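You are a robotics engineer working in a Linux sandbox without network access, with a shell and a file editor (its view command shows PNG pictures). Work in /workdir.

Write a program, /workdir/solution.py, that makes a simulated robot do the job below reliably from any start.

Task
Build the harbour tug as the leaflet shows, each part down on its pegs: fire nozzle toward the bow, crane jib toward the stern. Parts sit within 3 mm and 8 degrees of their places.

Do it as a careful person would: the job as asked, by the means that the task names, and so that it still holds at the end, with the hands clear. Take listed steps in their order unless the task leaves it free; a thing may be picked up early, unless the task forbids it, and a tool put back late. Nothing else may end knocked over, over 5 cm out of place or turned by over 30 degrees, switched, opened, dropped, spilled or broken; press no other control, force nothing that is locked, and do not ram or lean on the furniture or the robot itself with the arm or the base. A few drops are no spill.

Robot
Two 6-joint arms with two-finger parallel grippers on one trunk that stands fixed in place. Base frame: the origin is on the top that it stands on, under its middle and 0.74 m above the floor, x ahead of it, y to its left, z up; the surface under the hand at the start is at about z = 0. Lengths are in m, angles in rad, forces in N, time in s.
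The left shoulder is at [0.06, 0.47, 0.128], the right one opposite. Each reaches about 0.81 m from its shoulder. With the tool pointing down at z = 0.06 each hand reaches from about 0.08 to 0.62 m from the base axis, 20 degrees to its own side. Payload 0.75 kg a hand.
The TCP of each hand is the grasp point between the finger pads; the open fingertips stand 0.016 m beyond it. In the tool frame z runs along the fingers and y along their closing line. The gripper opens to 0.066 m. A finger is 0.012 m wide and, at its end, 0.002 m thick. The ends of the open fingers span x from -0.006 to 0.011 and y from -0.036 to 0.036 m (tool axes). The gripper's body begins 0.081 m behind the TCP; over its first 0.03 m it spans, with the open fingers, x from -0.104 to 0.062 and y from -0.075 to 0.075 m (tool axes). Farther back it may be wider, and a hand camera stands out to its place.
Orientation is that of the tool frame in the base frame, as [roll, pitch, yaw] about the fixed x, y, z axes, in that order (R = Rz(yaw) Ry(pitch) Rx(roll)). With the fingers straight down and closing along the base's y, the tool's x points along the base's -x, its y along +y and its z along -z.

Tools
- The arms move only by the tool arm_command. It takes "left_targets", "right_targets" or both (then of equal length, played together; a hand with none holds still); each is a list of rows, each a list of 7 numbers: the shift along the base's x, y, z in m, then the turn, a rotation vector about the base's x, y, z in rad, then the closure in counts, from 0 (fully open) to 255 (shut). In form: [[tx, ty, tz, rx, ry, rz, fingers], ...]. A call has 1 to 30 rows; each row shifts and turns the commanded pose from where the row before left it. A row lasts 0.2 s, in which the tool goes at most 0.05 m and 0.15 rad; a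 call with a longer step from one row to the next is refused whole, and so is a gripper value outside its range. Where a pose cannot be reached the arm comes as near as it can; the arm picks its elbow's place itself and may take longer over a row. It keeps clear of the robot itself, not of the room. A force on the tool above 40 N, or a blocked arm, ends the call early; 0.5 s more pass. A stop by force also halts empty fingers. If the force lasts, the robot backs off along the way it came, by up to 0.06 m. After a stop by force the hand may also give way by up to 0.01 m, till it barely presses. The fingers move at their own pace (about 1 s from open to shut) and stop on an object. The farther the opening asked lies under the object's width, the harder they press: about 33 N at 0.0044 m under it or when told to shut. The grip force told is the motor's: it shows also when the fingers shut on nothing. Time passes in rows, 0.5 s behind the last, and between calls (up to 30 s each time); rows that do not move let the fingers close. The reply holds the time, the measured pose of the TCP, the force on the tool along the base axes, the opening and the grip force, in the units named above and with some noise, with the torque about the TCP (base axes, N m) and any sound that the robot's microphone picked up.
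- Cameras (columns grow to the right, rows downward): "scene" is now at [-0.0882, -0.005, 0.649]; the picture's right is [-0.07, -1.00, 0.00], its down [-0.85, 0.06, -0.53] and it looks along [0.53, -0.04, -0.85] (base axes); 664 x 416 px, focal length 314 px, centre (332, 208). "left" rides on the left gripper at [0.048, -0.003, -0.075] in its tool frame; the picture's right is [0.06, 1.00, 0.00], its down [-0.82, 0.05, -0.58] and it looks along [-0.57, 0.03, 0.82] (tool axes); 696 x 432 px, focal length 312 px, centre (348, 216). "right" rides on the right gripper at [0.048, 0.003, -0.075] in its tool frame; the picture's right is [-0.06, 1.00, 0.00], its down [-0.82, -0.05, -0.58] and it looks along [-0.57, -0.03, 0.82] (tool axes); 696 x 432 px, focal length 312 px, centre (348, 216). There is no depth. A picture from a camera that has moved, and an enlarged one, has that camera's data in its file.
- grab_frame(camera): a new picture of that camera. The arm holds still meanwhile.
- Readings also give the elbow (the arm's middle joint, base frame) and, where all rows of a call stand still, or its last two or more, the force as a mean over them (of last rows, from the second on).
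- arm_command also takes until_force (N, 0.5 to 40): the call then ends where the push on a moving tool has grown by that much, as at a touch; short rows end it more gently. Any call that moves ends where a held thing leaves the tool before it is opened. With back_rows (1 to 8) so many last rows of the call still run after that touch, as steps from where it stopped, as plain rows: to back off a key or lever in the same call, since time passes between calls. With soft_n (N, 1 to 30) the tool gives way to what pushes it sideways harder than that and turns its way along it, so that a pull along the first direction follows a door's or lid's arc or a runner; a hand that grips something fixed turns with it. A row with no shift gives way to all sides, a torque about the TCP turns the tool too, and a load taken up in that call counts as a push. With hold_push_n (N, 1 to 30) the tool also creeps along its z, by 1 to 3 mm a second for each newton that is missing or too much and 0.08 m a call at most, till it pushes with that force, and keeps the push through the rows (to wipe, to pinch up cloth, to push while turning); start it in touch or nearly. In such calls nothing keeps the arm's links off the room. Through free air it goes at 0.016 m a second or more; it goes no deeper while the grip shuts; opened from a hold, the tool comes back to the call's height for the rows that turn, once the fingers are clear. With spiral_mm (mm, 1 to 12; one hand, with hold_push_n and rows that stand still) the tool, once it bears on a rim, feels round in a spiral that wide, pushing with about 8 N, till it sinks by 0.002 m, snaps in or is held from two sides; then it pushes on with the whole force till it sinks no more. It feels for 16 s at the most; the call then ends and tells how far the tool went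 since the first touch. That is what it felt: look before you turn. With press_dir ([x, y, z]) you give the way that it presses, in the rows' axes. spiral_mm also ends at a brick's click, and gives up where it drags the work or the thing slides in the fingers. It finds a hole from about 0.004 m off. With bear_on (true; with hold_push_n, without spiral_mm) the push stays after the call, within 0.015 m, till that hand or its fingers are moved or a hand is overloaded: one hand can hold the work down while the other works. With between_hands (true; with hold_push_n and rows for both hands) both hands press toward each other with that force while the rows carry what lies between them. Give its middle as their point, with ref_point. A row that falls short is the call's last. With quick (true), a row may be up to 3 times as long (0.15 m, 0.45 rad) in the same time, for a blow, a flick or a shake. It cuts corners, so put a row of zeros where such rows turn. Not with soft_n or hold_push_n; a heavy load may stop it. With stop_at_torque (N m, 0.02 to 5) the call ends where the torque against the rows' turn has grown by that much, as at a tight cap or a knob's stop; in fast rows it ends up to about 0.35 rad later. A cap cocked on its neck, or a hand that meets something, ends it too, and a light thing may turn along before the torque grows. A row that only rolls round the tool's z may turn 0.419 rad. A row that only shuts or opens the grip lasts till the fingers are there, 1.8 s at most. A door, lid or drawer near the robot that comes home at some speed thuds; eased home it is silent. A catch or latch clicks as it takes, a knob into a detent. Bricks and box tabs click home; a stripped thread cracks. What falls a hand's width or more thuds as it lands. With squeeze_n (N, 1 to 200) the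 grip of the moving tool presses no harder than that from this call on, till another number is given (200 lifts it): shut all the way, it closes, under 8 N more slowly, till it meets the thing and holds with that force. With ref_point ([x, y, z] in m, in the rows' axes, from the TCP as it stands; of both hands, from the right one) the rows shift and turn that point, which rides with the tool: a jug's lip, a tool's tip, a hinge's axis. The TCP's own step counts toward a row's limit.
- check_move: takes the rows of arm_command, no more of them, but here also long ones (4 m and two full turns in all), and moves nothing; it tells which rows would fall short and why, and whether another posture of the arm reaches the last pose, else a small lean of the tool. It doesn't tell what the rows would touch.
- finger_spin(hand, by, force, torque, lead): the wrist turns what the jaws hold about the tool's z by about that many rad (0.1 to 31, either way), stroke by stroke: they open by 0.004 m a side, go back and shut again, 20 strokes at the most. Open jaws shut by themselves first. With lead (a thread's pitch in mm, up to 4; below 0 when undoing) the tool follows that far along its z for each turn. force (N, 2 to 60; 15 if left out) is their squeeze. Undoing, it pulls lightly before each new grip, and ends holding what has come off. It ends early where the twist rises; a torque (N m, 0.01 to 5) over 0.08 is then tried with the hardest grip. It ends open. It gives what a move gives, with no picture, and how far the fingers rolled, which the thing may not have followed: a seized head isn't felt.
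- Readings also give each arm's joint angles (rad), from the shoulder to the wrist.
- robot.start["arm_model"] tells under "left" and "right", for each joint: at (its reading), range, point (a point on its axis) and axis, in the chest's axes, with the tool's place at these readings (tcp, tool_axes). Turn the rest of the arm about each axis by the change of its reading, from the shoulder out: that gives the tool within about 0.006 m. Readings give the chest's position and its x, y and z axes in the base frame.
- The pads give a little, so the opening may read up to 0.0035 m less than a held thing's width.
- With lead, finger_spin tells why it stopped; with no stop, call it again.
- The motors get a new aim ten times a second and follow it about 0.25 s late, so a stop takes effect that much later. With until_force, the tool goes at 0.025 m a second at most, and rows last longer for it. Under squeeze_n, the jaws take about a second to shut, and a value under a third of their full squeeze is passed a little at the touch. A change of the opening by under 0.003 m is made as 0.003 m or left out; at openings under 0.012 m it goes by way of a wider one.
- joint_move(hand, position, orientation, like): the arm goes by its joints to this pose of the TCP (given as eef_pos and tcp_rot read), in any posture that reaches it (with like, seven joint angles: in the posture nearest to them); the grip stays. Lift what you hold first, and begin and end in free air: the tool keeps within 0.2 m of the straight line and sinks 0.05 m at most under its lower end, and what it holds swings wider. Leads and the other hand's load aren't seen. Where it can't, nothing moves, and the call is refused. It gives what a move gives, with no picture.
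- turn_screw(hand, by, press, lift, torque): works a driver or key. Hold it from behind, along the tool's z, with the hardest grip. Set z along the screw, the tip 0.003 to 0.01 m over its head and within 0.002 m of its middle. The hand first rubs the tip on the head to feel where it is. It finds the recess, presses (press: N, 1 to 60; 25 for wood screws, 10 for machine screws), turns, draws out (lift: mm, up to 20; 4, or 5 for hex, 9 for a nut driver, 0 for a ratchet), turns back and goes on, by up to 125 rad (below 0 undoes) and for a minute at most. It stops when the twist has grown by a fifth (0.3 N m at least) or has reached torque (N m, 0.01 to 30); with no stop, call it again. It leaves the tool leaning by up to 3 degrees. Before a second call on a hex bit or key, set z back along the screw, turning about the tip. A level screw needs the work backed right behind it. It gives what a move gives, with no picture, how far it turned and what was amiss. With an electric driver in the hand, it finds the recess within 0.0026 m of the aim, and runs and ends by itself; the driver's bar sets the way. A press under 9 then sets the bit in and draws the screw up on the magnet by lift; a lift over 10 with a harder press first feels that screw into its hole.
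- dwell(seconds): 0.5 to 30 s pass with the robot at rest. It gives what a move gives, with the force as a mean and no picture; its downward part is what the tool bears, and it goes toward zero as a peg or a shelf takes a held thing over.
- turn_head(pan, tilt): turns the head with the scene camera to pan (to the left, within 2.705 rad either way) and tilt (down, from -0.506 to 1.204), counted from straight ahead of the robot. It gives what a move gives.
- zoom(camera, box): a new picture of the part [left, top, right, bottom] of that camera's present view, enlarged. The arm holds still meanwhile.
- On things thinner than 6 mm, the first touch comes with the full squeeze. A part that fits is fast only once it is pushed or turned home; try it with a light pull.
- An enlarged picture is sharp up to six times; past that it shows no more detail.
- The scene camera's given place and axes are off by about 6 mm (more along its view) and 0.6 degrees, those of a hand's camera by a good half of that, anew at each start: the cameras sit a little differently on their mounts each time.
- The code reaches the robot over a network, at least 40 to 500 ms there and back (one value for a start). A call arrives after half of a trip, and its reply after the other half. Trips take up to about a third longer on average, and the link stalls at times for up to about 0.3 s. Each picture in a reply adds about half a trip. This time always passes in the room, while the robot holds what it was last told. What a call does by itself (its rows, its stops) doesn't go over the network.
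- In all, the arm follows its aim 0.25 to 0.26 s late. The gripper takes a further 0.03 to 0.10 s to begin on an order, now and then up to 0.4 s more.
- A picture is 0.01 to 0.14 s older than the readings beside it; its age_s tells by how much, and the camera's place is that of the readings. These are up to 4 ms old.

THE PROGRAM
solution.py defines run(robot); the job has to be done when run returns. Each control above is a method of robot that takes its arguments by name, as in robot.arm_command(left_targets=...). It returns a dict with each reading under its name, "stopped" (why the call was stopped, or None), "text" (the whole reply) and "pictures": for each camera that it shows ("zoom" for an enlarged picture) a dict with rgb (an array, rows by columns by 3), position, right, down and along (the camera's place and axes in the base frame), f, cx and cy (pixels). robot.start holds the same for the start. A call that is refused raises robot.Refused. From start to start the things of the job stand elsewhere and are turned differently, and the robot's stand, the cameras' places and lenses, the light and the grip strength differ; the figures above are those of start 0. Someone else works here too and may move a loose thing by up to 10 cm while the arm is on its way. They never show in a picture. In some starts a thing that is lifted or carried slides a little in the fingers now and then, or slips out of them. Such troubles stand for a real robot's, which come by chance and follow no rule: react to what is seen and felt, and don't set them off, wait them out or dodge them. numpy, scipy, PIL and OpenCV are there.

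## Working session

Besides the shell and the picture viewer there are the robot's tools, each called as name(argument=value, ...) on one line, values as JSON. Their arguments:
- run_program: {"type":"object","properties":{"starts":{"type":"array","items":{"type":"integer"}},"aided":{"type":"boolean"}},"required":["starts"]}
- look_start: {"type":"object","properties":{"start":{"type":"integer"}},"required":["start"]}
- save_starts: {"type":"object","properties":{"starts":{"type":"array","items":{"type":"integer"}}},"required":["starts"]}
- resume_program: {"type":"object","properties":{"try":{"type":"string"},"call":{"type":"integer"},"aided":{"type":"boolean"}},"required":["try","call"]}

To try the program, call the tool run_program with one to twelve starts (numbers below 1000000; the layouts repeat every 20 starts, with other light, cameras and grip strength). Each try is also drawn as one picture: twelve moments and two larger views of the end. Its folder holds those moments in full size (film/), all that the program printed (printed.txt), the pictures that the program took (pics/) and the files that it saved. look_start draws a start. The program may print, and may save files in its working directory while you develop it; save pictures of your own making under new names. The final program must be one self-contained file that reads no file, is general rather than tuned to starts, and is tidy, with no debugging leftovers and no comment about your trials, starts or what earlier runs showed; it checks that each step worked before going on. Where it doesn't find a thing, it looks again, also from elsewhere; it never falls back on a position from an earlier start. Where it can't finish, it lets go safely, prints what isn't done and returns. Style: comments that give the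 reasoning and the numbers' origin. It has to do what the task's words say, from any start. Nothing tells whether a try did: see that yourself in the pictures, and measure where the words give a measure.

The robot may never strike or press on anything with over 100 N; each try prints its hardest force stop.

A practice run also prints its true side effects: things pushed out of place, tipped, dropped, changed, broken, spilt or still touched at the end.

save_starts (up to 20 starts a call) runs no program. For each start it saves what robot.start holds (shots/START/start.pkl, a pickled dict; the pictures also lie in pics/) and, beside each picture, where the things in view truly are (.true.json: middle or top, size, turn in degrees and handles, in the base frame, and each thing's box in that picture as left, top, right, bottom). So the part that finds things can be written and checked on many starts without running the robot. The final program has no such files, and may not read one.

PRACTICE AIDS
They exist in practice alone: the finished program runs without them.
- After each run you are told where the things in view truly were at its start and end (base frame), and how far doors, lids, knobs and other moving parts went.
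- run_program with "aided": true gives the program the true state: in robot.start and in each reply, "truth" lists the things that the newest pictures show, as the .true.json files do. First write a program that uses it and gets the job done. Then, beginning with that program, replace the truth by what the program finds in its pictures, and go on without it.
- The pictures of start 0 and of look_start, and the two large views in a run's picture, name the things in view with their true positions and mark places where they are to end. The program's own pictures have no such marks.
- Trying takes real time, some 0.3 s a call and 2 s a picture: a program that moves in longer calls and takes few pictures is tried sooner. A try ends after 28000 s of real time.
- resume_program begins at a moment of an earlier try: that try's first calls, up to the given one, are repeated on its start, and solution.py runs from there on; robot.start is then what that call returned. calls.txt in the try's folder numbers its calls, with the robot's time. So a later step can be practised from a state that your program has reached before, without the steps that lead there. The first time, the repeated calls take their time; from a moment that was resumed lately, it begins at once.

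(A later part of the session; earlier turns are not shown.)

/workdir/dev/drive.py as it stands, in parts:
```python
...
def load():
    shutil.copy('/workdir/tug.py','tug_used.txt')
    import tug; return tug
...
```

run_program(starts=[40,41,42,43,44,45,46,47])

```text
start 40: the program ran to its end; ended at 2125 s after 1532 calls; force stops 0; side effects: none; picture: runs/019_start40/film.png
truly, at the start (base frame, m): tug hull middle [0.201, -0.052, 0.037], turned -103.0 degrees; deckhouse middle [0.417, 0.39, 0.017], turned -70.0 degrees; towing winch middle [0.273, -0.347, 0.015], turned 118.0 degrees; towing post middle [0.199, 0.285, 0.014], turned -139.0 degrees; deck hatch middle [0.373, -0.239, 0.006], turned 98.0 degrees; anchor windlass middle [0.227, 0.231, 0.012], turned -41.0 degrees; capstan middle [0.358, -0.392, 0.011], turned -45.0 degrees; bollard middle [0.22, 0.411, 0.01], turned -146.0 degrees; bollard middle [0.423, -0.163, 0.01], turned 164.0 degrees; life raft middle [0.105, -0.34, 0.011], turned -79.0 degrees; life raft middle [0.398, 0.215, 0.011], turned 126.0 degrees; lifeboat middle [0.303, -0.417, 0.012], turned 125.0 degrees; crane post middle [0.047, 0.095, 0.022], turned 138.0 degrees; crane jib middle [0.295, 0.425, 0.012], turned 39.0 degrees; smoke stack middle [0.28, 0.185, 0.02], turned 48.0 degrees; smoke stack middle [0.349, -0.311, 0.02], turned -131.0 degrees
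truly, at the end (base frame, m): tug hull middle [0.202, -0.05, 0.037], turned -103.0 degrees; deckhouse middle [0.195, -0.079, 0.083], turned -103.0 degrees; towing winch middle [0.218, 0.018, 0.081], turned 77.0 degrees; towing post middle [0.228, 0.061, 0.08], turned -103.0 degrees; deck hatch middle [0.238, 0.104, 0.072], turned 77.0 degrees; anchor windlass middle [0.172, -0.176, 0.078], turned -103.0 degrees; capstan middle [0.163, -0.213, 0.077], turned 96.0 degrees; bollard middle [0.277, 0.076, 0.076], turned -103.0 degrees; bollard middle [0.191, 0.096, 0.076], turned -103.0 degrees; life raft middle [0.148, -0.068, 0.077], turned 77.0 degrees; lifeboat middle [0.171, 0.03, 0.078], turned -103.0 degrees; crane post middle [0.263, -0.003, 0.088], turned -103.0 degrees; crane jib middle [0.267, 0.015, 0.114], turned -104.0 degrees; smoke stack middle [0.192, -0.027, 0.112], turned -103.0 degrees; smoke stack middle [0.221, -0.033, 0.112], turned -103.0 degrees; fire nozzle middle [0.182, -0.136, 0.105], turned -103.0 degrees
Setback: the radar doesn't sit in its place.
Setback: the radar is nowhere to be seen.
Setback: the radar is nowhere to be seen.
Not built in: radar.
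calls 1532 real 1726

start 41: the program ran to its end; ended at 1568 s after 1070 calls; force stops 0; side effects: none; picture: runs/019_start41/film.png
truly, at the start (base frame, m): tug hull middle [0.328, -0.045, 0.037], turned -89.0 degrees; deckhouse middle [0.39, 0.325, 0.017], turned 125.0 degrees; towing winch middle [0.257, -0.328, 0.015], turned 81.0 degrees; towing post middle [0.491, -0.007, 0.014], turned 165.0 degrees; deck hatch middle [0.385, -0.363, 0.006], turned 130.0 degrees; anchor windlass middle [0.132, -0.051, 0.012], turned -53.0 degrees; capstan middle [0.348, -0.437, 0.011], turned -44.0 degrees; bollard middle [0.248, 0.379, 0.01], turned -143.0 degrees; bollard middle [0.178, -0.405, 0.01], turned 60.0 degrees; life raft middle [0.39, -0.278, 0.011], turned -14.0 degrees; life raft middle [0.272, 0.21, 0.011], turned -72.0 degrees; lifeboat middle [0.327, -0.269, 0.012], turned -174.0 degrees; crane post middle [0.205, 0.253, 0.022], turned 97.0 degrees; crane jib middle [0.496, 0.439, 0.012], turned -131.0 degrees; smoke stack middle [0.115, 0.2, 0.02], turned 2.0 degrees; smoke stack middle [0.433, -0.363, 0.02], turned -86.0 degrees
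truly, at the end (base frame, m): tug hull middle [0.329, -0.044, 0.037], turned -89.0 degrees; deckhouse middle [0.33, -0.074, 0.083], turned -89.0 degrees; towing winch middle [0.327, 0.026, 0.081], turned -89.0 degrees; towing post middle [0.326, 0.07, 0.08], turned 91.0 degrees; deck hatch middle [0.325, 0.114, 0.072], turned -89.0 degrees; anchor windlass middle [0.331, -0.174, 0.078], turned 91.0 degrees; capstan middle [0.333, -0.212, 0.077], turned 106.0 degrees; bollard middle [0.37, 0.096, 0.076], turned 91.0 degrees; bollard middle [0.281, 0.095, 0.076], turned -89.0 degrees; life raft middle [0.281, -0.076, 0.077], turned -89.0 degrees; lifeboat middle [0.279, 0.025, 0.078], turned -89.0 degrees; crane post middle [0.376, 0.017, 0.088], turned 91.0 degrees; crane jib middle [0.375, 0.035, 0.114], turned -89.0 degrees; smoke stack middle [0.314, -0.024, 0.112], turned -89.0 degrees; smoke stack middle [0.344, -0.023, 0.112], turned 91.0 degrees; fire nozzle middle [0.331, -0.132, 0.105], turned -89.0 degrees
Setback: the crane post has shifted too far in the fingers.
Setback: the left arm was stopped: stopped in row 6 (left hand): the held thing left the tool; the commanded pose is now the measured one.
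Setback: the mast is not to be seen in the fingers.
Setback: the mast is not to be seen in the fingers.
The tug is built.
calls 1070 real 1505

start 42: the program ran to its end; ended at 1564 s after 1453 calls; force stops 0; side effects: tug mast is still touched; picture: runs/019_start42/film.png
truly, at the start (base frame, m): tug hull middle [0.251, -0.04, 0.037], turned -90.0 degrees; deckhouse middle [0.336, 0.322, 0.017], turned -178.0 degrees; towing winch middle [0.412, -0.271, 0.015], turned 12.0 degrees; towing post middle [0.179, 0.326, 0.014], turned -152.0 degrees; deck hatch middle [0.144, -0.201, 0.006], turned 89.0 degrees; anchor windlass middle [0.269, 0.406, 0.012], turned 106.0 degrees; capstan middle [0.104, -0.275, 0.011], turned 113.0 degrees; bollard middle [0.379, 0.044, 0.01], turned -99.0 degrees; bollard middle [0.425, -0.329, 0.01], turned 171.0 degrees; life raft middle [0.436, -0.493, 0.011], turned 55.0 degrees; life raft middle [0.048, 0.203, 0.011], turned 125.0 degrees; lifeboat middle [0.435, -0.129, 0.012], turned -170.0 degrees; crane post middle [0.351, 0.084, 0.022], turned 77.0 degrees; crane jib middle [0.353, 0.406, 0.012], turned 161.0 degrees; smoke stack middle [0.111, 0.114, 0.02], turned -135.0 degrees; smoke stack middle [0.378, -0.459, 0.02], turned 59.0 degrees
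truly, at the end (base frame, m): tug hull middle [0.252, -0.041, 0.037], turned -90.0 degrees; deckhouse middle [0.252, -0.07, 0.083], turned -90.0 degrees; towing winch middle [0.252, 0.03, 0.081], turned 90.0 degrees; towing post middle [0.252, 0.074, 0.08], turned -90.0 degrees; deck hatch middle [0.251, 0.118, 0.072], turned -90.0 degrees; anchor windlass middle [0.251, -0.171, 0.078], turned -90.0 degrees; capstan middle [0.252, -0.208, 0.077], turned -64.0 degrees; bollard middle [0.296, 0.099, 0.076], turned 90.0 degrees; bollard middle [0.208, 0.1, 0.076], turned -90.0 degrees; life raft middle [0.203, -0.07, 0.077], turned 90.0 degrees; lifeboat middle [0.204, 0.029, 0.078], turned -90.0 degrees; crane post middle [0.3, 0.019, 0.088], turned -90.0 degrees; crane jib middle [0.3, 0.038, 0.114], turned -90.0 degrees; smoke stack middle [0.237, -0.02, 0.112], turned -90.0 degrees; smoke stack middle [0.267, -0.02, 0.112], turned -90.0 degrees; fire nozzle middle [0.252, -0.129, 0.105], turned -90.0 degrees
Setback: the towing winch is no longer there.
Setback: the life raft doesn't go onto its pegs.
Setback: the mast is not to be seen in the fingers.
Setback: the mast is not to be seen in the fingers.
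Setback: the mast is not to be seen in the fingers.
Setback: the mast is not to be seen in the fingers.
Setback: the mast is not to be seen in the fingers.
Setback: the mast is not to be seen in the fingers.
Setback: the mast is not to be seen in the fingers.
Setback: the mast is not to be seen in the fingers.
Setback: the mast is not to be seen in the fingers.
Setback: the mast is not to be seen in the fingers.
Not built in: mast, radar.
calls 1453 real 1647

start 43: the program ran to its end; ended at 1220 s after 835 calls; force stops 0; side effects: none; picture: runs/019_start43/film.png
truly, at the start (base frame, m): tug hull middle [0.297, -0.041, 0.037], turned -91.0 degrees; deckhouse middle [0.456, 0.304, 0.017], turned -103.0 degrees; towing winch middle [0.257, -0.531, 0.015], turned -30.0 degrees; towing post middle [0.181, 0.209, 0.014], turned -110.0 degrees; deck hatch middle [0.171, -0.249, 0.006], turned 141.0 degrees; anchor windlass middle [0.431, 0.012, 0.012], turned 0.0 degrees; capstan middle [0.144, -0.34, 0.011], turned -118.0 degrees; bollard middle [0.31, 0.289, 0.01], turned 172.0 degrees; bollard middle [0.326, -0.377, 0.01], turned -140.0 degrees; life raft middle [0.327, -0.543, 0.011], turned -55.0 degrees; life raft middle [0.25, 0.429, 0.011], turned -28.0 degrees; lifeboat middle [0.419, -0.463, 0.012], turned 158.0 degrees; crane post middle [0.117, 0.095, 0.022], turned -131.0 degrees; crane jib middle [0.464, 0.085, 0.012], turned -152.0 degrees; smoke stack middle [0.443, 0.418, 0.02], turned -42.0 degrees; smoke stack middle [0.479, -0.13, 0.02], turned -134.0 degrees
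truly, at the end (base frame, m): tug hull middle [0.297, -0.041, 0.037], turned -91.0 degrees; deckhouse middle [0.297, -0.071, 0.083], turned -91.0 degrees; towing winch middle [0.298, 0.029, 0.081], turned 89.0 degrees; towing post middle [0.299, 0.073, 0.08], turned 89.0 degrees; deck hatch middle [0.3, 0.117, 0.072], turned -91.0 degrees; anchor windlass middle [0.295, -0.171, 0.078], turned 89.0 degrees; capstan middle [0.295, -0.209, 0.077], turned 113.0 degrees; bollard middle [0.343, 0.099, 0.076], turned -91.0 degrees; bollard middle [0.256, 0.1, 0.076], turned 89.0 degrees; life raft middle [0.248, -0.07, 0.077], turned 89.0 degrees; lifeboat middle [0.25, 0.03, 0.078], turned 89.0 degrees; crane post middle [0.346, 0.018, 0.088], turned 89.0 degrees; crane jib middle [0.347, 0.036, 0.114], turned -91.0 degrees; smoke stack middle [0.283, -0.021, 0.112], turned -91.0 degrees; smoke stack middle [0.313, -0.022, 0.112], turned -91.0 degrees; fire nozzle middle [0.296, -0.13, 0.105], turned -91.0 degrees
The tug is built.
calls 835 real 1235

start 44: the program ran to its end; ended at 1117 s after 1716 calls; force stops 1, the hardest at 46 N; side effects: tug lifeboat is still touched; picture: runs/019_start44/film.png
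truly, at the start (base frame, m): tug hull middle [0.307, -0.164, 0.037], turned 91.0 degrees; deckhouse middle [0.399, 0.163, 0.017], turned -69.0 degrees; towing winch middle [0.383, -0.456, 0.015], turned -70.0 degrees; towing post middle [0.473, -0.041, 0.014], turned 99.0 degrees; deck hatch middle [0.548, -0.16, 0.006], turned -158.0 degrees; anchor windlass middle [0.29, 0.306, 0.012], turned -46.0 degrees; capstan middle [0.17, -0.279, 0.011], turned 159.0 degrees; bollard middle [0.431, 0.051, 0.01], turned -153.0 degrees; bollard middle [0.493, -0.158, 0.01], turned -117.0 degrees; life raft middle [0.3, -0.496, 0.011], turned -169.0 degrees; life raft middle [0.4, 0.268, 0.011], turned -140.0 degrees; lifeboat middle [0.18, -0.541, 0.012], turned 75.0 degrees; crane post middle [0.181, -0.071, 0.022], turned -85.0 degrees; crane jib middle [0.278, 0.237, 0.012], turned 175.0 degrees; smoke stack middle [0.492, -0.091, 0.02], turned 168.0 degrees; smoke stack middle [0.109, -0.164, 0.02], turned -175.0 degrees
truly, at the end (base frame, m): tug hull middle [0.307, -0.164, 0.037], turned 91.0 degrees; deckhouse middle [0.399, 0.163, 0.017], turned -69.0 degrees; towing winch middle [0.308, -0.234, 0.081], turned -89.0 degrees; towing post middle [0.308, -0.278, 0.08], turned -89.0 degrees; deck hatch middle [0.309, -0.322, 0.072], turned -90.0 degrees; anchor windlass middle [0.306, -0.034, 0.078], turned -89.0 degrees; capstan middle [0.306, 0.004, 0.077], turned -45.0 degrees; bollard middle [0.265, -0.304, 0.076], turned 90.0 degrees; bollard middle [0.353, -0.303, 0.076], turned -90.0 degrees; life raft middle [0.3, -0.496, 0.011], turned -169.0 degrees; life raft middle [0.4, 0.268, 0.011], turned -140.0 degrees; lifeboat middle [0.247, -0.472, 0.316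], turned 178.0 degrees; crane post middle [0.26, -0.224, 0.088], turned -90.0 degrees; crane jib middle [0.278, 0.237, 0.012], turned 175.0 degrees; smoke stack middle [0.492, -0.091, 0.02], turned 168.0 degrees; smoke stack middle [0.109, -0.164, 0.02], turned -175.0 degrees
Setback: the bollard is no longer there.
Setback: the right arm was stopped: stopped in row 5 (right hand): the force on the tool passed its limit at 46 N (the readings are from after the stop); the commanded pose is now the measured one.
Setback: there is no free place for the lifeboat.
Setback: there is no free place for the lifeboat.
Not built in: lifeboat, life raft, life raft, deckhouse, crane jib, wheelhouse, fire nozzle, smoke stack, smoke stack, roof, mast, radar.
calls 1716 real 1431

start 45: the program ran to its end; ended at 1253 s after 1046 calls; force stops 0; side effects: none; picture: runs/019_start45/film.png
truly, at the start (base frame, m): tug hull middle [0.257, -0.025, 0.037], turned -88.0 degrees; deckhouse middle [0.338, 0.287, 0.017], turned -122.0 degrees; towing winch middle [0.11, -0.182, 0.015], turned -145.0 degrees; towing post middle [0.124, 0.092, 0.014], turned 34.0 degrees; deck hatch middle [0.049, -0.147, 0.006], turned -17.0 degrees; anchor windlass middle [0.371, -0.053, 0.012], turned 100.0 degrees; capstan middle [0.266, -0.512, 0.011], turned 124.0 degrees; bollard middle [0.15, 0.036, 0.01], turned 33.0 degrees; bollard middle [0.089, 0.004, 0.01], turned 86.0 degrees; life raft middle [0.252, -0.384, 0.011], turned 86.0 degrees; life raft middle [0.246, 0.329, 0.011], turned -102.0 degrees; lifeboat middle [0.279, -0.444, 0.012], turned -22.0 degrees; crane post middle [0.274, 0.42, 0.022], turned 49.0 degrees; crane jib middle [0.43, -0.003, 0.012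], turned -101.0 degrees; smoke stack middle [0.139, 0.357, 0.02], turned 85.0 degrees; smoke stack middle [0.324, -0.302, 0.02], turned 144.0 degrees
truly, at the end (base frame, m): tug hull middle [0.257, -0.026, 0.037], turned -88.0 degrees; deckhouse middle [0.258, -0.056, 0.083], turned -88.0 degrees; towing winch middle [0.255, 0.045, 0.081], turned 92.0 degrees; towing post middle [0.254, 0.088, 0.08], turned -88.0 degrees; deck hatch middle [0.252, 0.133, 0.072], turned -88.0 degrees; anchor windlass middle [0.261, -0.156, 0.078], turned -88.0 degrees; capstan middle [0.262, -0.193, 0.077], turned 26.0 degrees; bollard middle [0.297, 0.116, 0.076], turned -88.0 degrees; bollard middle [0.209, 0.113, 0.076], turned 92.0 degrees; life raft middle [0.306, -0.054, 0.077], turned -88.0 degrees; life raft middle [0.21, -0.057, 0.077], turned 92.0 degrees; lifeboat middle [0.207, 0.043, 0.078], turned -88.0 degrees; crane post middle [0.303, 0.036, 0.088], turned -88.0 degrees; crane jib middle [0.302, 0.054, 0.114], turned -88.0 degrees; smoke stack middle [0.139, 0.357, 0.02], turned 85.0 degrees; smoke stack middle [0.324, -0.302, 0.02], turned 144.0 degrees
Setback: the crane jib doesn't sit in its place.
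Setback: the crane jib is nowhere to be seen.
Setback: the crane jib is nowhere to be seen.
Not built in: crane jib, wheelhouse, fire nozzle, smoke stack, smoke stack, roof, mast, radar.
calls 1046 real 1301

start 46: the program ran to its end; ended at 1206 s after 903 calls; force stops 0; side effects: none; picture: runs/019_start46/film.png
truly, at the start (base frame, m): tug hull middle [0.249, -0.118, 0.037], turned -92.0 degrees; deckhouse middle [0.398, 0.092, 0.017], turned -76.0 degrees; towing winch middle [0.312, -0.441, 0.015], turned -110.0 degrees; towing post middle [0.174, 0.135, 0.014], turned -52.0 degrees; deck hatch middle [0.431, -0.543, 0.006], turned -158.0 degrees; anchor windlass middle [0.146, 0.045, 0.012], turned -18.0 degrees; capstan middle [0.289, -0.544, 0.011], turned -8.0 degrees; bollard middle [0.073, 0.05, 0.01], turned 176.0 degrees; bollard middle [0.115, -0.207, 0.01], turned 11.0 degrees; life raft middle [0.422, -0.135, 0.011], turned -177.0 degrees; life raft middle [0.242, 0.197, 0.011], turned 48.0 degrees; lifeboat middle [0.247, -0.506, 0.012], turned 76.0 degrees; crane post middle [0.107, -0.105, 0.022], turned 29.0 degrees; crane jib middle [0.332, 0.205, 0.012], turned -137.0 degrees; smoke stack middle [0.082, 0.345, 0.02], turned 48.0 degrees; smoke stack middle [0.436, -0.395, 0.02], turned 126.0 degrees
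truly, at the end (base frame, m): tug hull middle [0.25, -0.119, 0.037], turned -92.0 degrees; deckhouse middle [0.249, -0.149, 0.083], turned -92.0 degrees; towing winch middle [0.252, -0.049, 0.081], turned 88.0 degrees; towing post middle [0.254, -0.005, 0.08], turned -92.0 degrees; deck hatch middle [0.255, 0.039, 0.072], turned -92.0 degrees; anchor windlass middle [0.245, -0.249, 0.078], turned -92.0 degrees; capstan middle [0.244, -0.287, 0.077], turned -98.0 degrees; bollard middle [0.211, 0.023, 0.076], turned -92.0 degrees; bollard middle [0.298, 0.019, 0.076], turned -92.0 degrees; life raft middle [0.297, -0.15, 0.077], turned -92.0 degrees; life raft middle [0.201, -0.147, 0.077], turned -92.0 degrees; lifeboat middle [0.204, -0.047, 0.078], turned -92.0 degrees; crane post middle [0.3, -0.061, 0.088], turned 88.0 degrees; crane jib middle [0.3, -0.043, 0.114], turned -92.0 degrees; smoke stack middle [0.236, -0.099, 0.112], turned -92.0 degrees; smoke stack middle [0.265, -0.1, 0.112], turned -92.0 degrees
Setback: the life raft is no longer there.
Setback: the right hand doesn't get down to the radar.
The tug is built.
calls 903 real 1237

start 47: the program ran to its end; ended at 1551 s after 1144 calls; force stops 0; side effects: none; picture: runs/019_start47/film.png
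truly, at the start (base frame, m): tug hull middle [0.249, 0.004, 0.037], turned -88.0 degrees; deckhouse middle [0.311, 0.338, 0.017], turned 108.0 degrees; towing winch middle [0.322, -0.462, 0.015], turned -134.0 degrees; towing post middle [0.383, 0.373, 0.014], turned 3.0 degrees; deck hatch middle [0.36, -0.048, 0.006], turned -97.0 degrees; anchor windlass middle [0.405, 0.008, 0.012], turned 2.0 degrees; capstan middle [0.229, -0.229, 0.011], turned -119.0 degrees; bollard middle [0.389, 0.237, 0.01], turned -37.0 degrees; bollard middle [0.283, -0.342, 0.01], turned -99.0 degrees; life raft middle [0.076, -0.27, 0.011], turned -122.0 degrees; life raft middle [0.215, 0.32, 0.011], turned -115.0 degrees; lifeboat middle [0.421, -0.356, 0.012], turned 124.0 degrees; crane post middle [0.372, 0.185, 0.022], turned 160.0 degrees; crane jib middle [0.441, 0.138, 0.012], turned 68.0 degrees; smoke stack middle [0.394, 0.302, 0.02], turned 55.0 degrees; smoke stack middle [-0.003, -0.085, 0.02], turned -5.0 degrees
truly, at the end (base frame, m): tug hull middle [0.25, 0.003, 0.037], turned -88.0 degrees; deckhouse middle [0.251, -0.026, 0.083], turned -88.0 degrees; towing winch middle [0.248, 0.074, 0.081], turned 92.0 degrees; towing post middle [0.246, 0.117, 0.08], turned -88.0 degrees; deck hatch middle [0.245, 0.162, 0.072], turned 92.0 degrees; anchor windlass middle [0.254, -0.126, 0.078], turned 92.0 degrees; capstan middle [0.256, -0.164, 0.077], turned 120.0 degrees; bollard middle [0.289, 0.145, 0.076], turned -88.0 degrees; bollard middle [0.201, 0.142, 0.076], turned 92.0 degrees; life raft middle [0.299, -0.025, 0.077], turned 92.0 degrees; life raft middle [0.203, -0.028, 0.077], turned 92.0 degrees; lifeboat middle [0.2, 0.072, 0.078], turned -88.0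 degrees; crane post middle [0.296, 0.065, 0.088], turned -88.0 degrees; crane jib middle [0.296, 0.083, 0.114], turned -88.0 degrees; smoke stack middle [0.265, 0.024, 0.112], turned 92.0 degrees; smoke stack middle [0.235, 0.023, 0.112], turned -88.0 degrees
Setback: the left arm was stopped: stopped in row 6 (left hand): the held thing left the tool; the commanded pose is now the measured one.
Setback: the deckhouse is no longer there.
The tug is built.
calls 1144 real 1503
```

View /workdir/runs/019_start43/film.png

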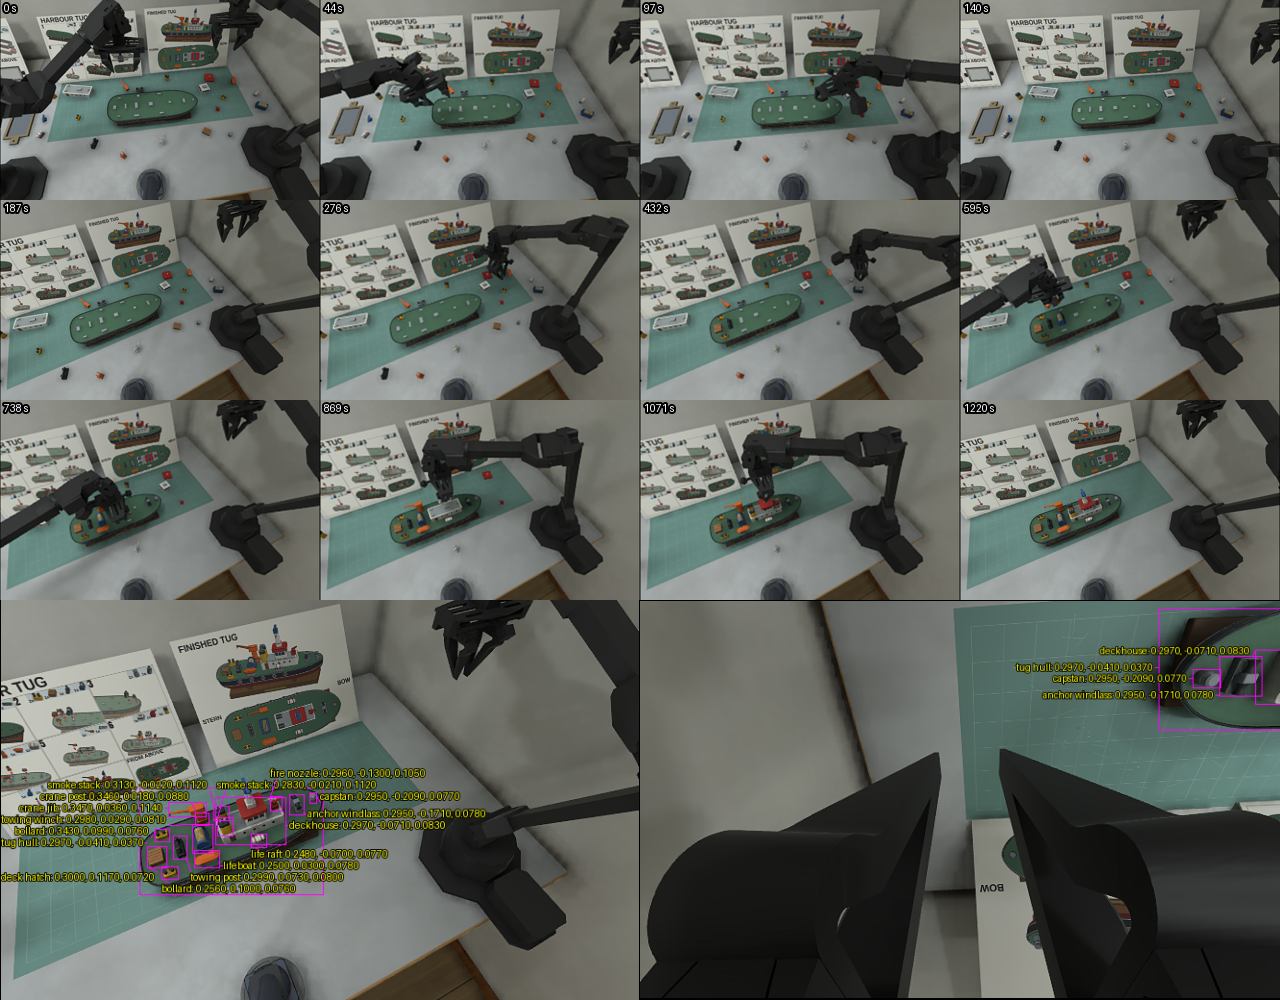

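```bash
cd /workdir; for s in 40 41 42 43 44 45 46 47; do tail -1 runs/019_start$s/notes.txt; ./py -c "
import pickle; k=pickle.load(open('runs/019_start$s/kept.pkl','rb'))[0]; pickle.dump(k,open('rooms/%d.pkl'%($s%20),'wb')); print(len(k['loose']),k['wall'],[c[:2,3].round() for c in k['cards']])"; done; grep -h -E "CHECK (crane jib|radar|mast|roof|fire|wheel|deckh|smoke)" runs/019*/notes.txt | sort -k3,4 | cut -c6-100
```

```text
1532 real 1726.38 cpu 139.63 MB 463.72
20 -634.0 [array([492., 205.]), array([ 492., -280.]), array([496., 745.])]
1070 real 1505.32 cpu 130.01 MB 356.40
20 -631.0 [array([544., 185.]), array([ 544., -260.]), array([544., 755.])]
1453 real 1647.15 cpu 237.01 MB 470.75
20 -631.0 [array([ 496., -265.]), array([496., 190.]), array([488., 760.])]
 835 real 1235.24 cpu 136.16 MB 457.90
20 -631.0 [array([ 544., -260.]), array([536., 205.]), array([540., 755.])]
1716 real 1431.16 cpu 337.58 MB 376.70
20 -733.0 [array([552., 105.]), array([ 524., -425.]), array([548., 650.])]
1046 real 1301.42 cpu 203.18 MB 461.75
20 -631.0 [array([464., 265.]), array([ 496., -245.]), array([496., 760.])]
 903 real 1236.83 cpu 136.67 MB 359.66
20 -736.0 [array([ 484., -370.]), array([488.,  90.]), array([492., 650.])]
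1144 real 1503.47 cpu 154.89 MB 355.95
20 -580.0 [array([ 492., -210.]), array([488., 230.]), array([484., 795.])]
CHECK crane jib q 0.60 [ 0.61  0.77  1.29 -0.42  0.23  0.22]
CHECK crane jib q 0.63 [-0.15 -0.28  1.15  0.3   0.3  -0.04]
CHECK crane jib q 0.61 [-0.38 -0.5   0.67 -0.12  1.86 -0.13]
CHECK crane jib q 0.55 [-0.44 -0.36  2.8   0.43 -0.41  0.4 ]
CHECK crane jib q 0.60 [ 0.36 -0.11  1.77 -0.12 -0.02 -0.15]
CHECK crane jib q 0.59 [0.14 0.27 1.97 0.27 0.83 0.15]
CHECK crane jib q 0.62 [-0.02  0.75  1.55 -0.27 -0.01  0.13]
CHECK deckhouse q 0.71 [-0.03  0.17  0.22 -0.05 -0.16 -0.04]
CHECK deckhouse q 0.73 [-0.01 -0.21  0.18 -0.06 -0.06  0.05]
CHECK deckhouse q 0.70 [ 0.2  -0.19  0.02 -0.23  0.17  0.19]
CHECK deckhouse q 0.74 [ 0.05 -0.22 -0.   -0.11 -0.   -0.22]
CHECK deckhouse q 0.67 [ 0.14  0.13 -0.14 -0.13  0.13  0.  ]
CHECK deckhouse q 0.68 [ 0.04  0.09 -0.27  0.04  0.01  0.  ]
CHECK deckhouse q 0.68 [ 0.15  0.14  0.02 -0.13  0.04  0.03]
CHECK fire nozzle q 0.71 [-0.23  0.33  0.16  0.07 -0.42  0.07]
CHECK fire nozzle q 0.72 [-0.27  0.19  0.11  0.16 -0.46 -0.18]
CHECK fire nozzle q 0.74 [-0.18  0.32  0.38  0.24  0.16  0.05]
CHECK fire nozzle q 0.75 [-0.23 -0.12  0.24  0.21  0.1  -0.18]
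CHECK fire nozzle q 0.77 [-0.25  0.31  0.23  0.13  0.05  0.09]
CHECK fire nozzle q 0.71 [-0.41  0.24  0.19  0.11 -0.33  0.15]
CHECK mast q 0.73 [-0.86  0.04  0.44  0.08 -0.11 -0.07]
CHECK mast q 0.68 [ 1.01 -0.17  0.37  0.09 -0.07 -0.43]
CHECK mast q 0.75 [-0.15 -0.16 -0.01  0.37  0.09 -0.07]
CHECK mast q 0.75 [ 0.67  0.47 -0.01  0.28  0.11 -0.05]
CHECK mast q 0.70 [ 0.29 -0.82 -0.16  0.12  0.04  0.39]
CHECK radar q 0.64 [-0.38 -0.14 -0.21  0.38 -0.24  0.21]
CHECK radar q 0.58 [ 0.37  0.43  0.74  1.68 -0.45  0.05]
CHECK radar q 0.67 [-0.23  0.65 -0.06  0.54  0.14  0.02]
CHECK radar q 0.65 [ 0.54 -0.57 -0.16  0.03 -1.27  0.18]
CHECK radar q 0.54 [-0.01  0.64  2.21 -0.23 -0.57  0.38]
CHECK roof q 0.69 [-0.66  0.27  0.13  0.11 -0.22 -0.08]
CHECK roof q 0.71 [-0.31  0.09 -0.04 -0.06  0.17 -0.15]
CHECK roof q 0.67 [-0.11  0.26  0.28  0.11 -0.27  0.14]
CHECK roof q 0.67 [-0.21 -0.28  0.34 -0.1  -0.19 -0.17]
CHECK roof q 0.74 [-0.04 -0.32  0.04  0.1   0.03 -0.46]
CHECK roof q 0.64 [-0.69  0.26  0.27 -0.02 -0.13  0.03]
CHECK smoke stack q 0.74 [ 0.19  0.17  0.03  0.14 -0.06  0.14]
CHECK smoke stack q 0.72 [ 0.37  0.25  0.18 -0.02 -0.06  0.14]
CHECK smoke stack q 0.75 [-0.13  0.2   0.05  0.03 -0.14 -0.29]
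CHECK smoke stack q 0.72 [ 0.23 -0.28  0.17  0.33  0.17  0.1 ]
CHECK smoke stack q 0.71 [ 0.12  0.41  0.04  0.16 -0.03 -0.31]
CHECK smoke stack q 0.75 [ 0.23  0.24  0.28 -0.02  0.02 -0.09]
CHECK smoke stack q 0.74 [0.56 0.09 0.42 0.29 0.   0.14]
CHECK smoke stack q 0.75 [-0.1  -0.24  0.05  0.32 -0.07 -0.01]
CHECK smoke stack q 0.70 [0.11 0.38 0.16 0.12 0.17 0.14]
CHECK smoke stack q 0.71 [-0.26  0.37  0.16  0.08 -0.03  0.4 ]
CHECK smoke stack q 0.73 [-0.24  0.2  -0.02  0.19  0.08 -0.17]
CHECK smoke stack q 0.72 [-0.13 -0.03  0.22  0.16  0.1   0.11]
CHECK wheelhouse q 0.70 [0.37 0.28 0.08 0.12 0.07 0.18]
CHECK wheelhouse q 0.69 [-0.56  0.16  0.13  0.26  0.    0.16]
CHECK wheelhouse q 0.67 [-0.29  0.26  0.34  0.2  -0.02 -0.01]
CHECK wheelhouse q 0.73 [-0.5   0.18  0.27  0.16 -0.03 -0.15]
CHECK wheelhouse q 0.66 [-0.26  0.13  0.19  0.11  0.12 -0.08]
CHECK wheelhouse q 0.69 [0.15 0.46 0.29 0.22 0.15 0.06]
```

```bash
cd /workdir; f=runs/019_start44/notes.txt; n=$(grep -n "PICK lifeboat" $f | head -1 | cut -d: -f1); sed -n "$((n-8)),$((n+45))p" $f | cut -c1-210; grep -c "no way" $f; cat tools/mont.py; cat dev/fitmodel.py
```

```text
 536    stage 20 [ 0.41 -0.81 -0.82 -0.1  -0.12 -0.35]
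 537    stage 12 [ 0.34 -0.25  0.03  0.21 -0.2  -0.3 ]
 538    pushed 2 [-0.05 -0.13 -0.19 -0.34  0.04 -0.14]
 539    load q 0.75 [-0.12 -0.07 -0.22 -0.72 -0.76  0.16]
 539    seen [-0.08  0.1   0.05  0.41  0.77 -0.3 ]
 545    tug right q 0.73 reach 2.61 maha 0.74 [ 0.16 -0.28 -0.17 -0.02 -0.03 -0.08]
 545 CHECK crane post q 0.71 [-0.21  0.1   0.42  0.24 -0.08  0.08]
 575    route right grade 0 height 147.41 pull 0
 580 PICK lifeboat right cost 12.09 direct False width 38.51 lean 15.00 at [ 184.07 -540.72    0.25    0.12    0.16   74.21] q [-0.65 -0.01  2.41  0.06  1.03  0.27]
 582    part lifeboat q 0.80 [-4.77  1.83  0.14  0.49  0.09 -0.21] z 0.38
 584    pick miss [-0.14  1.07  0.78]
 585    grip gap 17.70 of 38.51 [ 2.05  0.81 -0.04  0.11  0.1   0.  ]
 587    load q 0.07 [-0.71  0.27 -0.56  0.12  0.29 -0.02]
 587    load q 0.12 [-17.06   0.28  -6.72  -0.14  -4.52   0.94]
 587    load q 0.51 [  7.59  -1.02   6.66   6.45   2.27 -40.67]
 587    route right grade 1 height 85.64 pull 0
 587    route right grade 0 height 105.64 pull 0
 591 SET DOWN lifeboat [  90. -240.    0.    0.    0.    0.]
 592    load q 0.32 [ 0.54 -0.05  0.23 -0.45 -1.41  0.9 ]
 592    load q 0.75 [  2.92   0.56  -5.03   1.7  -39.55  -1.42]
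 593    STOP clock: 861.3
left_eef_pos: [0.25, 0.4696, 0.3332]
left_tcp_rot: [-3.138, -0.026, 3.138]
left_force: [0.0, 0.0, -0.2]
left_moment: [0.0, -0.01, 0.03]
left_opening: 0.0432
left_finger_force: 0.0
left_joint angles: [-0.002, -0.473, 0.0, 1.665, 0.003, 1.976, -0.005]
left_elbow: [-0.0231, 0.47, 0.4219]
right_eef_pos: [0.1063, -0.237, 0.0558]
right_tcp_rot: [-2.974, -0.507, -3.082]
right_force: [-0.8, 2.5, 1.1]
right_moment: [-0.02, -0.3, -0.05]
right_opening: 0.0179
right_finger_force: 33.4
right_joint angles: [1.096, 0.063, 0.0, 2.218, 0.347, 1.3, 0.824]
right_elbow: [0.0961, -0.4001, 0.4241]
right joints allow a turn about the tool's z of: [2.094, -3.84]
chest position: [-0.0001, -0.0002, 0.128]
chest axes: [[1.0, 0.0, 0.0], [0.0, 1.0, 0.0], [0.0, 0.0, 1.0]]
head pan, tilt: [0.3, 0.949]
stops so far: 1, the hardest at 46 N
stopped in row 5 (right hand): the force on the tool passed its limit at 46 N (the readings are from after the stop); the commanded pose is now the measured one
 593 MISHAP the right arm was stopped: stopped in row 5 (right hand): the force on the tool passed its limit at 46 N (the readings are from after the stop); the commanded pose is now the measured one
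1153 MISHAP there is no free place for the lifeboat
1712 MISHAP there is no free place for the lifeboat
1712    route right grade 0 height 166.19 pull 0
1716 real 1431.16 cpu 337.58 MB 376.70
0
import sys
from PIL import Image, ImageDraw
# usage: mont.py out cols scale files...
out=sys.argv[1]; cols=int(sys.argv[2]); sc=float(sys.argv[3]); fs=sys.argv[4:]
ims=[Image.open(f).convert('RGB') for f in fs]
ims=[i.resize((int(i.width*sc),int(i.height*sc)),Image.LANCZOS) for i in ims]
w=max(i.width for i in ims); h=max(i.height for i in ims)
W=Image.new('RGB',(w*cols,h*((len(ims)+cols-1)//cols)))
for k,i in enumerate(ims):
    W.paste(i,((k%cols)*w,(k//cols)*h)); ImageDraw.Draw(W).text(((k%cols)*w+3,(k//cols)*h+3),fs[k].split('/')[-1][:-4],fill=(255,255,0))
W.save(out)
"""offline: fit shape parameters (numbers marked ~) to many views"""
import sys,re,json,pickle,glob; sys.path[:0]=['/workdir','/workdir/dev']
from tug import *
import tug
from PIL import Image
def loadpic(f):
    f=f[:-4] if f.endswith('.png') else f
    p=json.load(open(f+'.json')); p['rgb']=np.array(Image.open(f+'.png').convert('RGB')); P=Picture(p); P.file=f; return P
NUM=re.compile(r'~(-?[0-9.]+)')
class Model:
    def __init__(s,text,solid=True,env=None):
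        s.text=text; s.p=np.array([float(x) for x in NUM.findall(text)]); s.p0=s.p.copy(); s.solid=solid; s.env=env or {}
        c=itertools.count(); t=NUM.sub(lambda m:'_p[%d]'%next(c),text)
        body,_,defs=t.partition('@')
        s.code=compile(defs.strip()+'\n_out='+body.strip(),'m','exec')
    def shape(s,p=None,solid=None):
        g=dict(vars(tug)); g.update(s.env); g['_p']=s.p if p is None else p; exec(s.code,g); return Shape(g['_out'],None if (s.solid if solid is None else solid) else 0)
    def source(s,nd=2):
        c=itertools.count(); return NUM.sub(lambda m:'~%g'%round(s.p[next(c)],nd),s.text)
def read_models(f): return {l.split(':')[0]:l.split(':',1)[1].strip() for l in open(f) if l.strip()}
def coarse(shape,T,pic,reach,yaws=(0,),px=0.45,covers=()):
    """search over image shifts and yaws"""
    c=carry(T,shape.middle); k=min(1,(c[2]/pic.f)/px)
    im=cv2.resize(cv2.GaussianBlur(pic.rgb,(0,0),0.7/k),None,fx=k,fy=k,interpolation=cv2.INTER_AREA)
    gx=cv2.Sobel(im,cv2.CV_32F,1,0)/8; gy=cv2.Sobel(im,cv2.CV_32F,0,1)/8; L=(im.mean(2)+40)**2
    A,B,C=(gx*gx).sum(2)/L,(gx*gy).sum(2)/L,(gy*gy).sum(2)/L
    R=int(reach/px); maps=[]
    for a in np.arange(12)*np.pi/12:
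        cs,sn=np.cos(a),np.sin(a); g=np.sqrt((A*cs*cs+2*B*cs*sn+C*sn*sn).clip(0)); t=np.sqrt((A*sn*sn-2*B*cs*sn+C*cs*cs).clip(0))
        g=(g-t).clip(0)*3; maps.append(np.pad(g*g/(g*g+0.2**2),R+1))
    best=None
    for y in yaws:
        T1=T@upright(0,0,0,y); e=Edges(shape,T1,pic,max(1.0,shape.radius/25),covers)
        if len(e.points)<10: continue
        q=np.round((e.pixels+0.5)*k-0.5).astype(int); o=np.round(np.arctan2(e.out[:,1],e.out[:,0])/np.pi*12).astype(int)%12
        S=sum(maps[b][v+1:v+2*R+2,u+1:u+2*R+2] for (u,v),b in zip(q,o))/(len(q)+20)
        v,u=np.unravel_index(S.argmax(),S.shape)
        if best is None or S.max()>best[0]:
            r0=pic.ray(pic.project(c)); r1=pic.ray(pic.project(c)+(np.array([u,v])-R)/k)
            best=(S.max(),pose(turn=rotation(np.cross(unit(r0),unit(r1))))@T1,y)
    return best
def bundle(M,views,sigmas=(0.8,0.6,0.4,0.3,0.2,0.15,0.1,0.1),free=True,psig=1.5,step=0.5,verbose=True,its=4):
    """views: dicts pics,T,T0,cov, covers"""
    n=len(M.p)
    for sg in sigmas:
        E=[]; cache={}
        def get(env):
            key=tuple(sorted(env.items()))
            if key not in cache:
                M.env.update(env); sh=M.shape()
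                cache[key]=sh,(np.stack([(M.shape(M.p+1e-3*np.eye(n)[j],False).ends-sh.ends)/1e-3 for j in range(n)],-1) if free else None)
            return cache[key]
        for v in views:
            es=[]
            for pic in v['pics']:
                sh,D=get(getattr(pic,'env',{}))
                e=Edges(sh,v['T'],pic,step,getattr(pic,'covers',v.get('covers',())))
                if len(e.points)<10: continue
                sc=np.median(e.scale); e.sg=max(sg*sc,0.5); e.search(3*e.sg+1,min(max(0.6,e.sg*0.4),3)); e.p0=e.points.copy()
                if free: e.D=D[e.edge,0]*(1-e.share)[:,None,None]+D[e.edge,1]*e.share[:,None,None]
                es.append(e)
            E.append(es)
        dp=np.zeros(n)
        for it in range(its):
            Hp=np.eye(n)/psig**2; gp=-(M.p+dp-M.p0)/psig**2; keep=[]
            for v,es in zip(views,E):
                I=np.linalg.inv(v['cov']); H=I.copy(); g=-I@untwist(inverse(v['T0'])@v['T']); B=np.zeros((6,n)); ws=[];rs=[]
                for e in es:
                    if free: e.points=e.p0+e.D@dp
                    r,w=e.match(v['T'],e.sg); J=e.slopes(v['T']); ws.append(w); rs.append(r/e.scale); w=w/e.sg**2*0.3
                    H+=J.T@(J*w[:,None]); g+=J.T@(w*r)
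                    if free:
                        Jp=np.einsum('ij,ijk->ik',J[:,:3],e.D); Hp+=Jp.T@(Jp*w[:,None]); gp+=Jp.T@(w*r); B+=J.T@(Jp*w[:,None])
                Hi=np.linalg.inv(H); keep.append((Hi,g,B)); Hp-=B.T@Hi@B; gp-=B.T@Hi@g
                if ws: w=np.concatenate(ws); v['q']=w.mean(); v['rms']=np.sqrt((w*np.concatenate(rs)**2).sum()/(w.sum()+1e-9)); v['C']=Hi
                else: v['q']=0; v['rms']=0
            d=np.linalg.solve(Hp,gp) if free else np.zeros(n); dp+=d
            for v,(Hi,g,B) in zip(views,keep): v['T']=v['T']@twist(Hi@(g-B@d))
        M.p=M.p+dp
    if verbose: print('q',' '.join('%.2f'%v['q'] for v in views[:24]),'rms %.3f'%np.mean([v['rms'] for v in views]))
def overlay(shape,T,pic,size=None,covers=(),step=None,pad=1.15):
    im=pic.rgb.clip(0,255).astype(np.uint8); e=Edges(shape,T,pic,step or shape.radius/45,covers)
    if size:
        q=pic.project(carry(T,shape.corners)); c=(q.min(0)+q.max(0))/2; k=size/((q.max(0)-q.min(0)).max()*pad); A=np.array([[k,0,size/2-k*c[0]],[0,k,size/2-k*c[1]]])
        im=cv2.warpAffine(im,A,(size,size),flags=cv2.INTER_CUBIC); px=e.pixels*k+A[:,2]
    else: px=e.pixels; im=im.copy()
    im=(255*(im/255.)**0.75).astype(np.uint8)
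    for p,r in zip(px,e.rim):
        u,v=np.round(p).astype(int)
        if 0<=u<im.shape[1] and 0<=v<im.shape[0]: im[v,u]=(255,0,255) if r else (0,255,255)
    return im
def sheet(ims,cols,out):
    h=max(i.shape[0] for i in ims); w=max(i.shape[1] for i in ims); W=np.zeros((h*((len(ims)+cols-1)//cols),w*cols,3),np.uint8)
    for k,i in enumerate(ims): W[k//cols*h:k//cols*h+i.shape[0],k%cols*w:k%cols*w+i.shape[1]]=i
    Image.fromarray(W).save(out)
def load_log(run):
    """log entries, with 'file' for those that have a picture"""
    run=glob.glob(f'/workdir/runs/{run}*')[0]
    L=pickle.load(open(run+'/log.pkl','rb'))
    files=sorted([f for f in glob.glob(run+'/pics/*.png') if not f.split('/')[-1].startswith('000')],key=lambda f:int(f.split('/')[-1].split('_')[0]))
    E=[e for e in L[1:] if e['res'] and e['res']['pictures']]
    assert len(E)==len(files),(len(E),len(files))
    for e,f in zip(E,files): e['file']=f
    return L
def tool_of(res,h): return pose(1000*np.array(res[h+'_eef_pos']),Rotation.from_euler('xyz',res[h+'_tcp_rot']).as_matrix())
```

```bash
cd /workdir; f=runs/019_start42/notes.txt; n=$(grep -n "PICK mast" $f | head -1 | cut -d: -f1); sed -n "$((n)),$((n+28))p" $f | cut -c1-180; grep -h -A12 "PICK mast" runs/019_start4[01367]/notes.txt | grep -E "PICK|load q" | cut -c1-150
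```

```text
1370 PICK mast left cost 4.36 direct False width 18 lean 0.00 at [369.15 184.35   0.04   0.06   0.02  26.16] q [-0.75  0.58  1.57 -0.01  0.95 -2.83]
1372    part mast q 0.69 [ 0.25  0.33  0.29 -0.13  0.02 -0.05] z 0.33
1374    pick miss [-0.37  0.33 -0.05]
1375    grip gap 17.30 of 18 [-0.05  0.31 -0.32 -0.07  0.34  0.33]
1377    load q 0.72 [ 0.2  -0.01  0.38 -0.05 -0.17  0.09]
1379    route left grade 1 height 169.71 pull 0
1379    route left grade 0 height 219.71 pull 0
1384 SET DOWN mast [120. -30.   0.   0.   0.  30.]
1385    load q 0.27 [-1.16 -0.31 -0.58 -1.24 -1.43 -0.89]
1385    load q 0.48 [  7.82  -2.04  13.16  -1.56 -20.34   1.98]
1385    load q 0.35 [-10.43  -5.75   6.24  -0.68  -0.32   8.42]
1385 MISHAP the mast is not to be seen in the fingers
1389    route left grade 0 height 95.59 pull 0
1391 SET DOWN mast [120. -30.   0.   0.   0.  30.]
1392    load q 0.29 [-1.23 -0.37 -0.49 -0.98 -1.68 -0.99]
1392    load q 0.46 [  7.94  -2.05  12.99  -1.56 -20.33   2.03]
1392    load q 0.36 [-10.12  -5.79   5.34  -0.67  -0.83   8.59]
1392 MISHAP the mast is not to be seen in the fingers
1396    route left grade 0 height 95.82 pull 0
1398 SET DOWN mast [120. -30.   0.   0.   0.  30.]
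1399    load q 0.30 [-1.51 -0.26 -0.61 -0.65 -2.1   0.22]
1399    load q 0.47 [  7.83  -2.04  13.19  -1.58 -20.32   2.02]
1399    load q 0.34 [-10.99  -5.65   7.41  -0.88  -0.17   8.37]
1399 MISHAP the mast is not to be seen in the fingers
1403    route left grade 0 height 96.32 pull 0
1405 SET DOWN mast [120. -30.   0.   0.   0.  30.]
1406    load q 0.27 [-1.17 -0.25 -0.56 -0.65 -1.57  0.03]
1406    load q 0.48 [  8.02  -2.07  12.94  -1.53 -20.37   2.  ]
1406    load q 0.35 [-10.68  -5.63   7.07  -0.84  -0.31   8.32]
1097 PICK mast right cost 1.18 direct True width 18 lean 30.00 at [343.04  36.39   0.71   0.25   0.1   16.32] q [0.91 0.9  1.12 0.55 0.85 1.9 ]
1104    load q 0.77 [-0.29 -0.09  0.62 -0.01 -0.07 -0.03]
1113    load q 0.79 [-0.1   0.06  0.07 -0.11 -0.02  0.07]
 798 PICK mast left cost 8.38 direct False width 21.60 lean 30.00 at [ 450.43   24.3     0.39   -0.26    0.09 -178.31] q [-0.67  1.11  0.69 -0.56  1.2
 805    load q 0.26 [-1.14  1.39 -1.07  1.08  3.68 -0.78]
 805    load q 0.33 [-4.09  1.25  1.94  2.24  6.23 -0.28]
 805    load q 0.41 [-2.51  0.23  0.65 17.18  6.52 25.26]
 831    load q 0.24 [-1.18 -1.62 -1.12  0.35  3.28  0.08]
 831    load q 0.21 [ 5.19 -0.93  2.24 -0.36 19.32 -0.02]
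 831    load q 0.39 [-1.25  0.37 -0.3  16.96  7.26 24.57]
 958 PICK mast right cost 0.18 direct True width 18 lean 0.00 at [ 208.82 -122.85    0.     -0.     -0.   -120.25] q [ 1.16  0.47  1.75 -0.03  0.94  1
 965    load q 0.73 [-0.04 -0.07  0.39 -0.02 -0.23 -0.01]
 973    load q 0.75 [-0.03 -0.03  0.08  0.03  0.04  0.06]
 740 PICK mast right cost 0.18 direct True width 18 lean 0.00 at [151.37 -54.89  -0.07  -0.02   0.02  42.7 ] q [ 1.35  0.6   1.55 -0.03  1.01  2.14]
 747    load q 0.71 [-0.18 -0.08  0.33 -0.32 -0.    0.02]
 754    load q 0.72 [ 0.03  0.01  0.08 -0.01  0.07 -0.04]
 796 PICK mast right cost 0.18 direct True width 18 lean 0.00 at [ 363.68 -180.34   -0.75   -0.14    0.1    95.02] q [ 0.77  0.6   1.55 -0.02  0.98  0
 803    load q 0.71 [ 0.13 -0.04  0.37  0.06  0.13  0.1 ]
 810    load q 0.71 [-0.02 -0.    0.09 -0.    0.07 -0.02]
1084 PICK mast left cost 0.93 direct True width 18 lean 15.00 at [102.16 145.93   0.03  -0.1    0.08 172.1 ] q [-1.39  0.21  2.17 -0.16  0.51 -2.73]
1091    load q 0.74 [-0.08  0.02 -0.21 -0.08  0.14 -0.1 ]
1099    load q 0.75 [-0.    0.02  0.03 -0.02  0.01  0.05]
```

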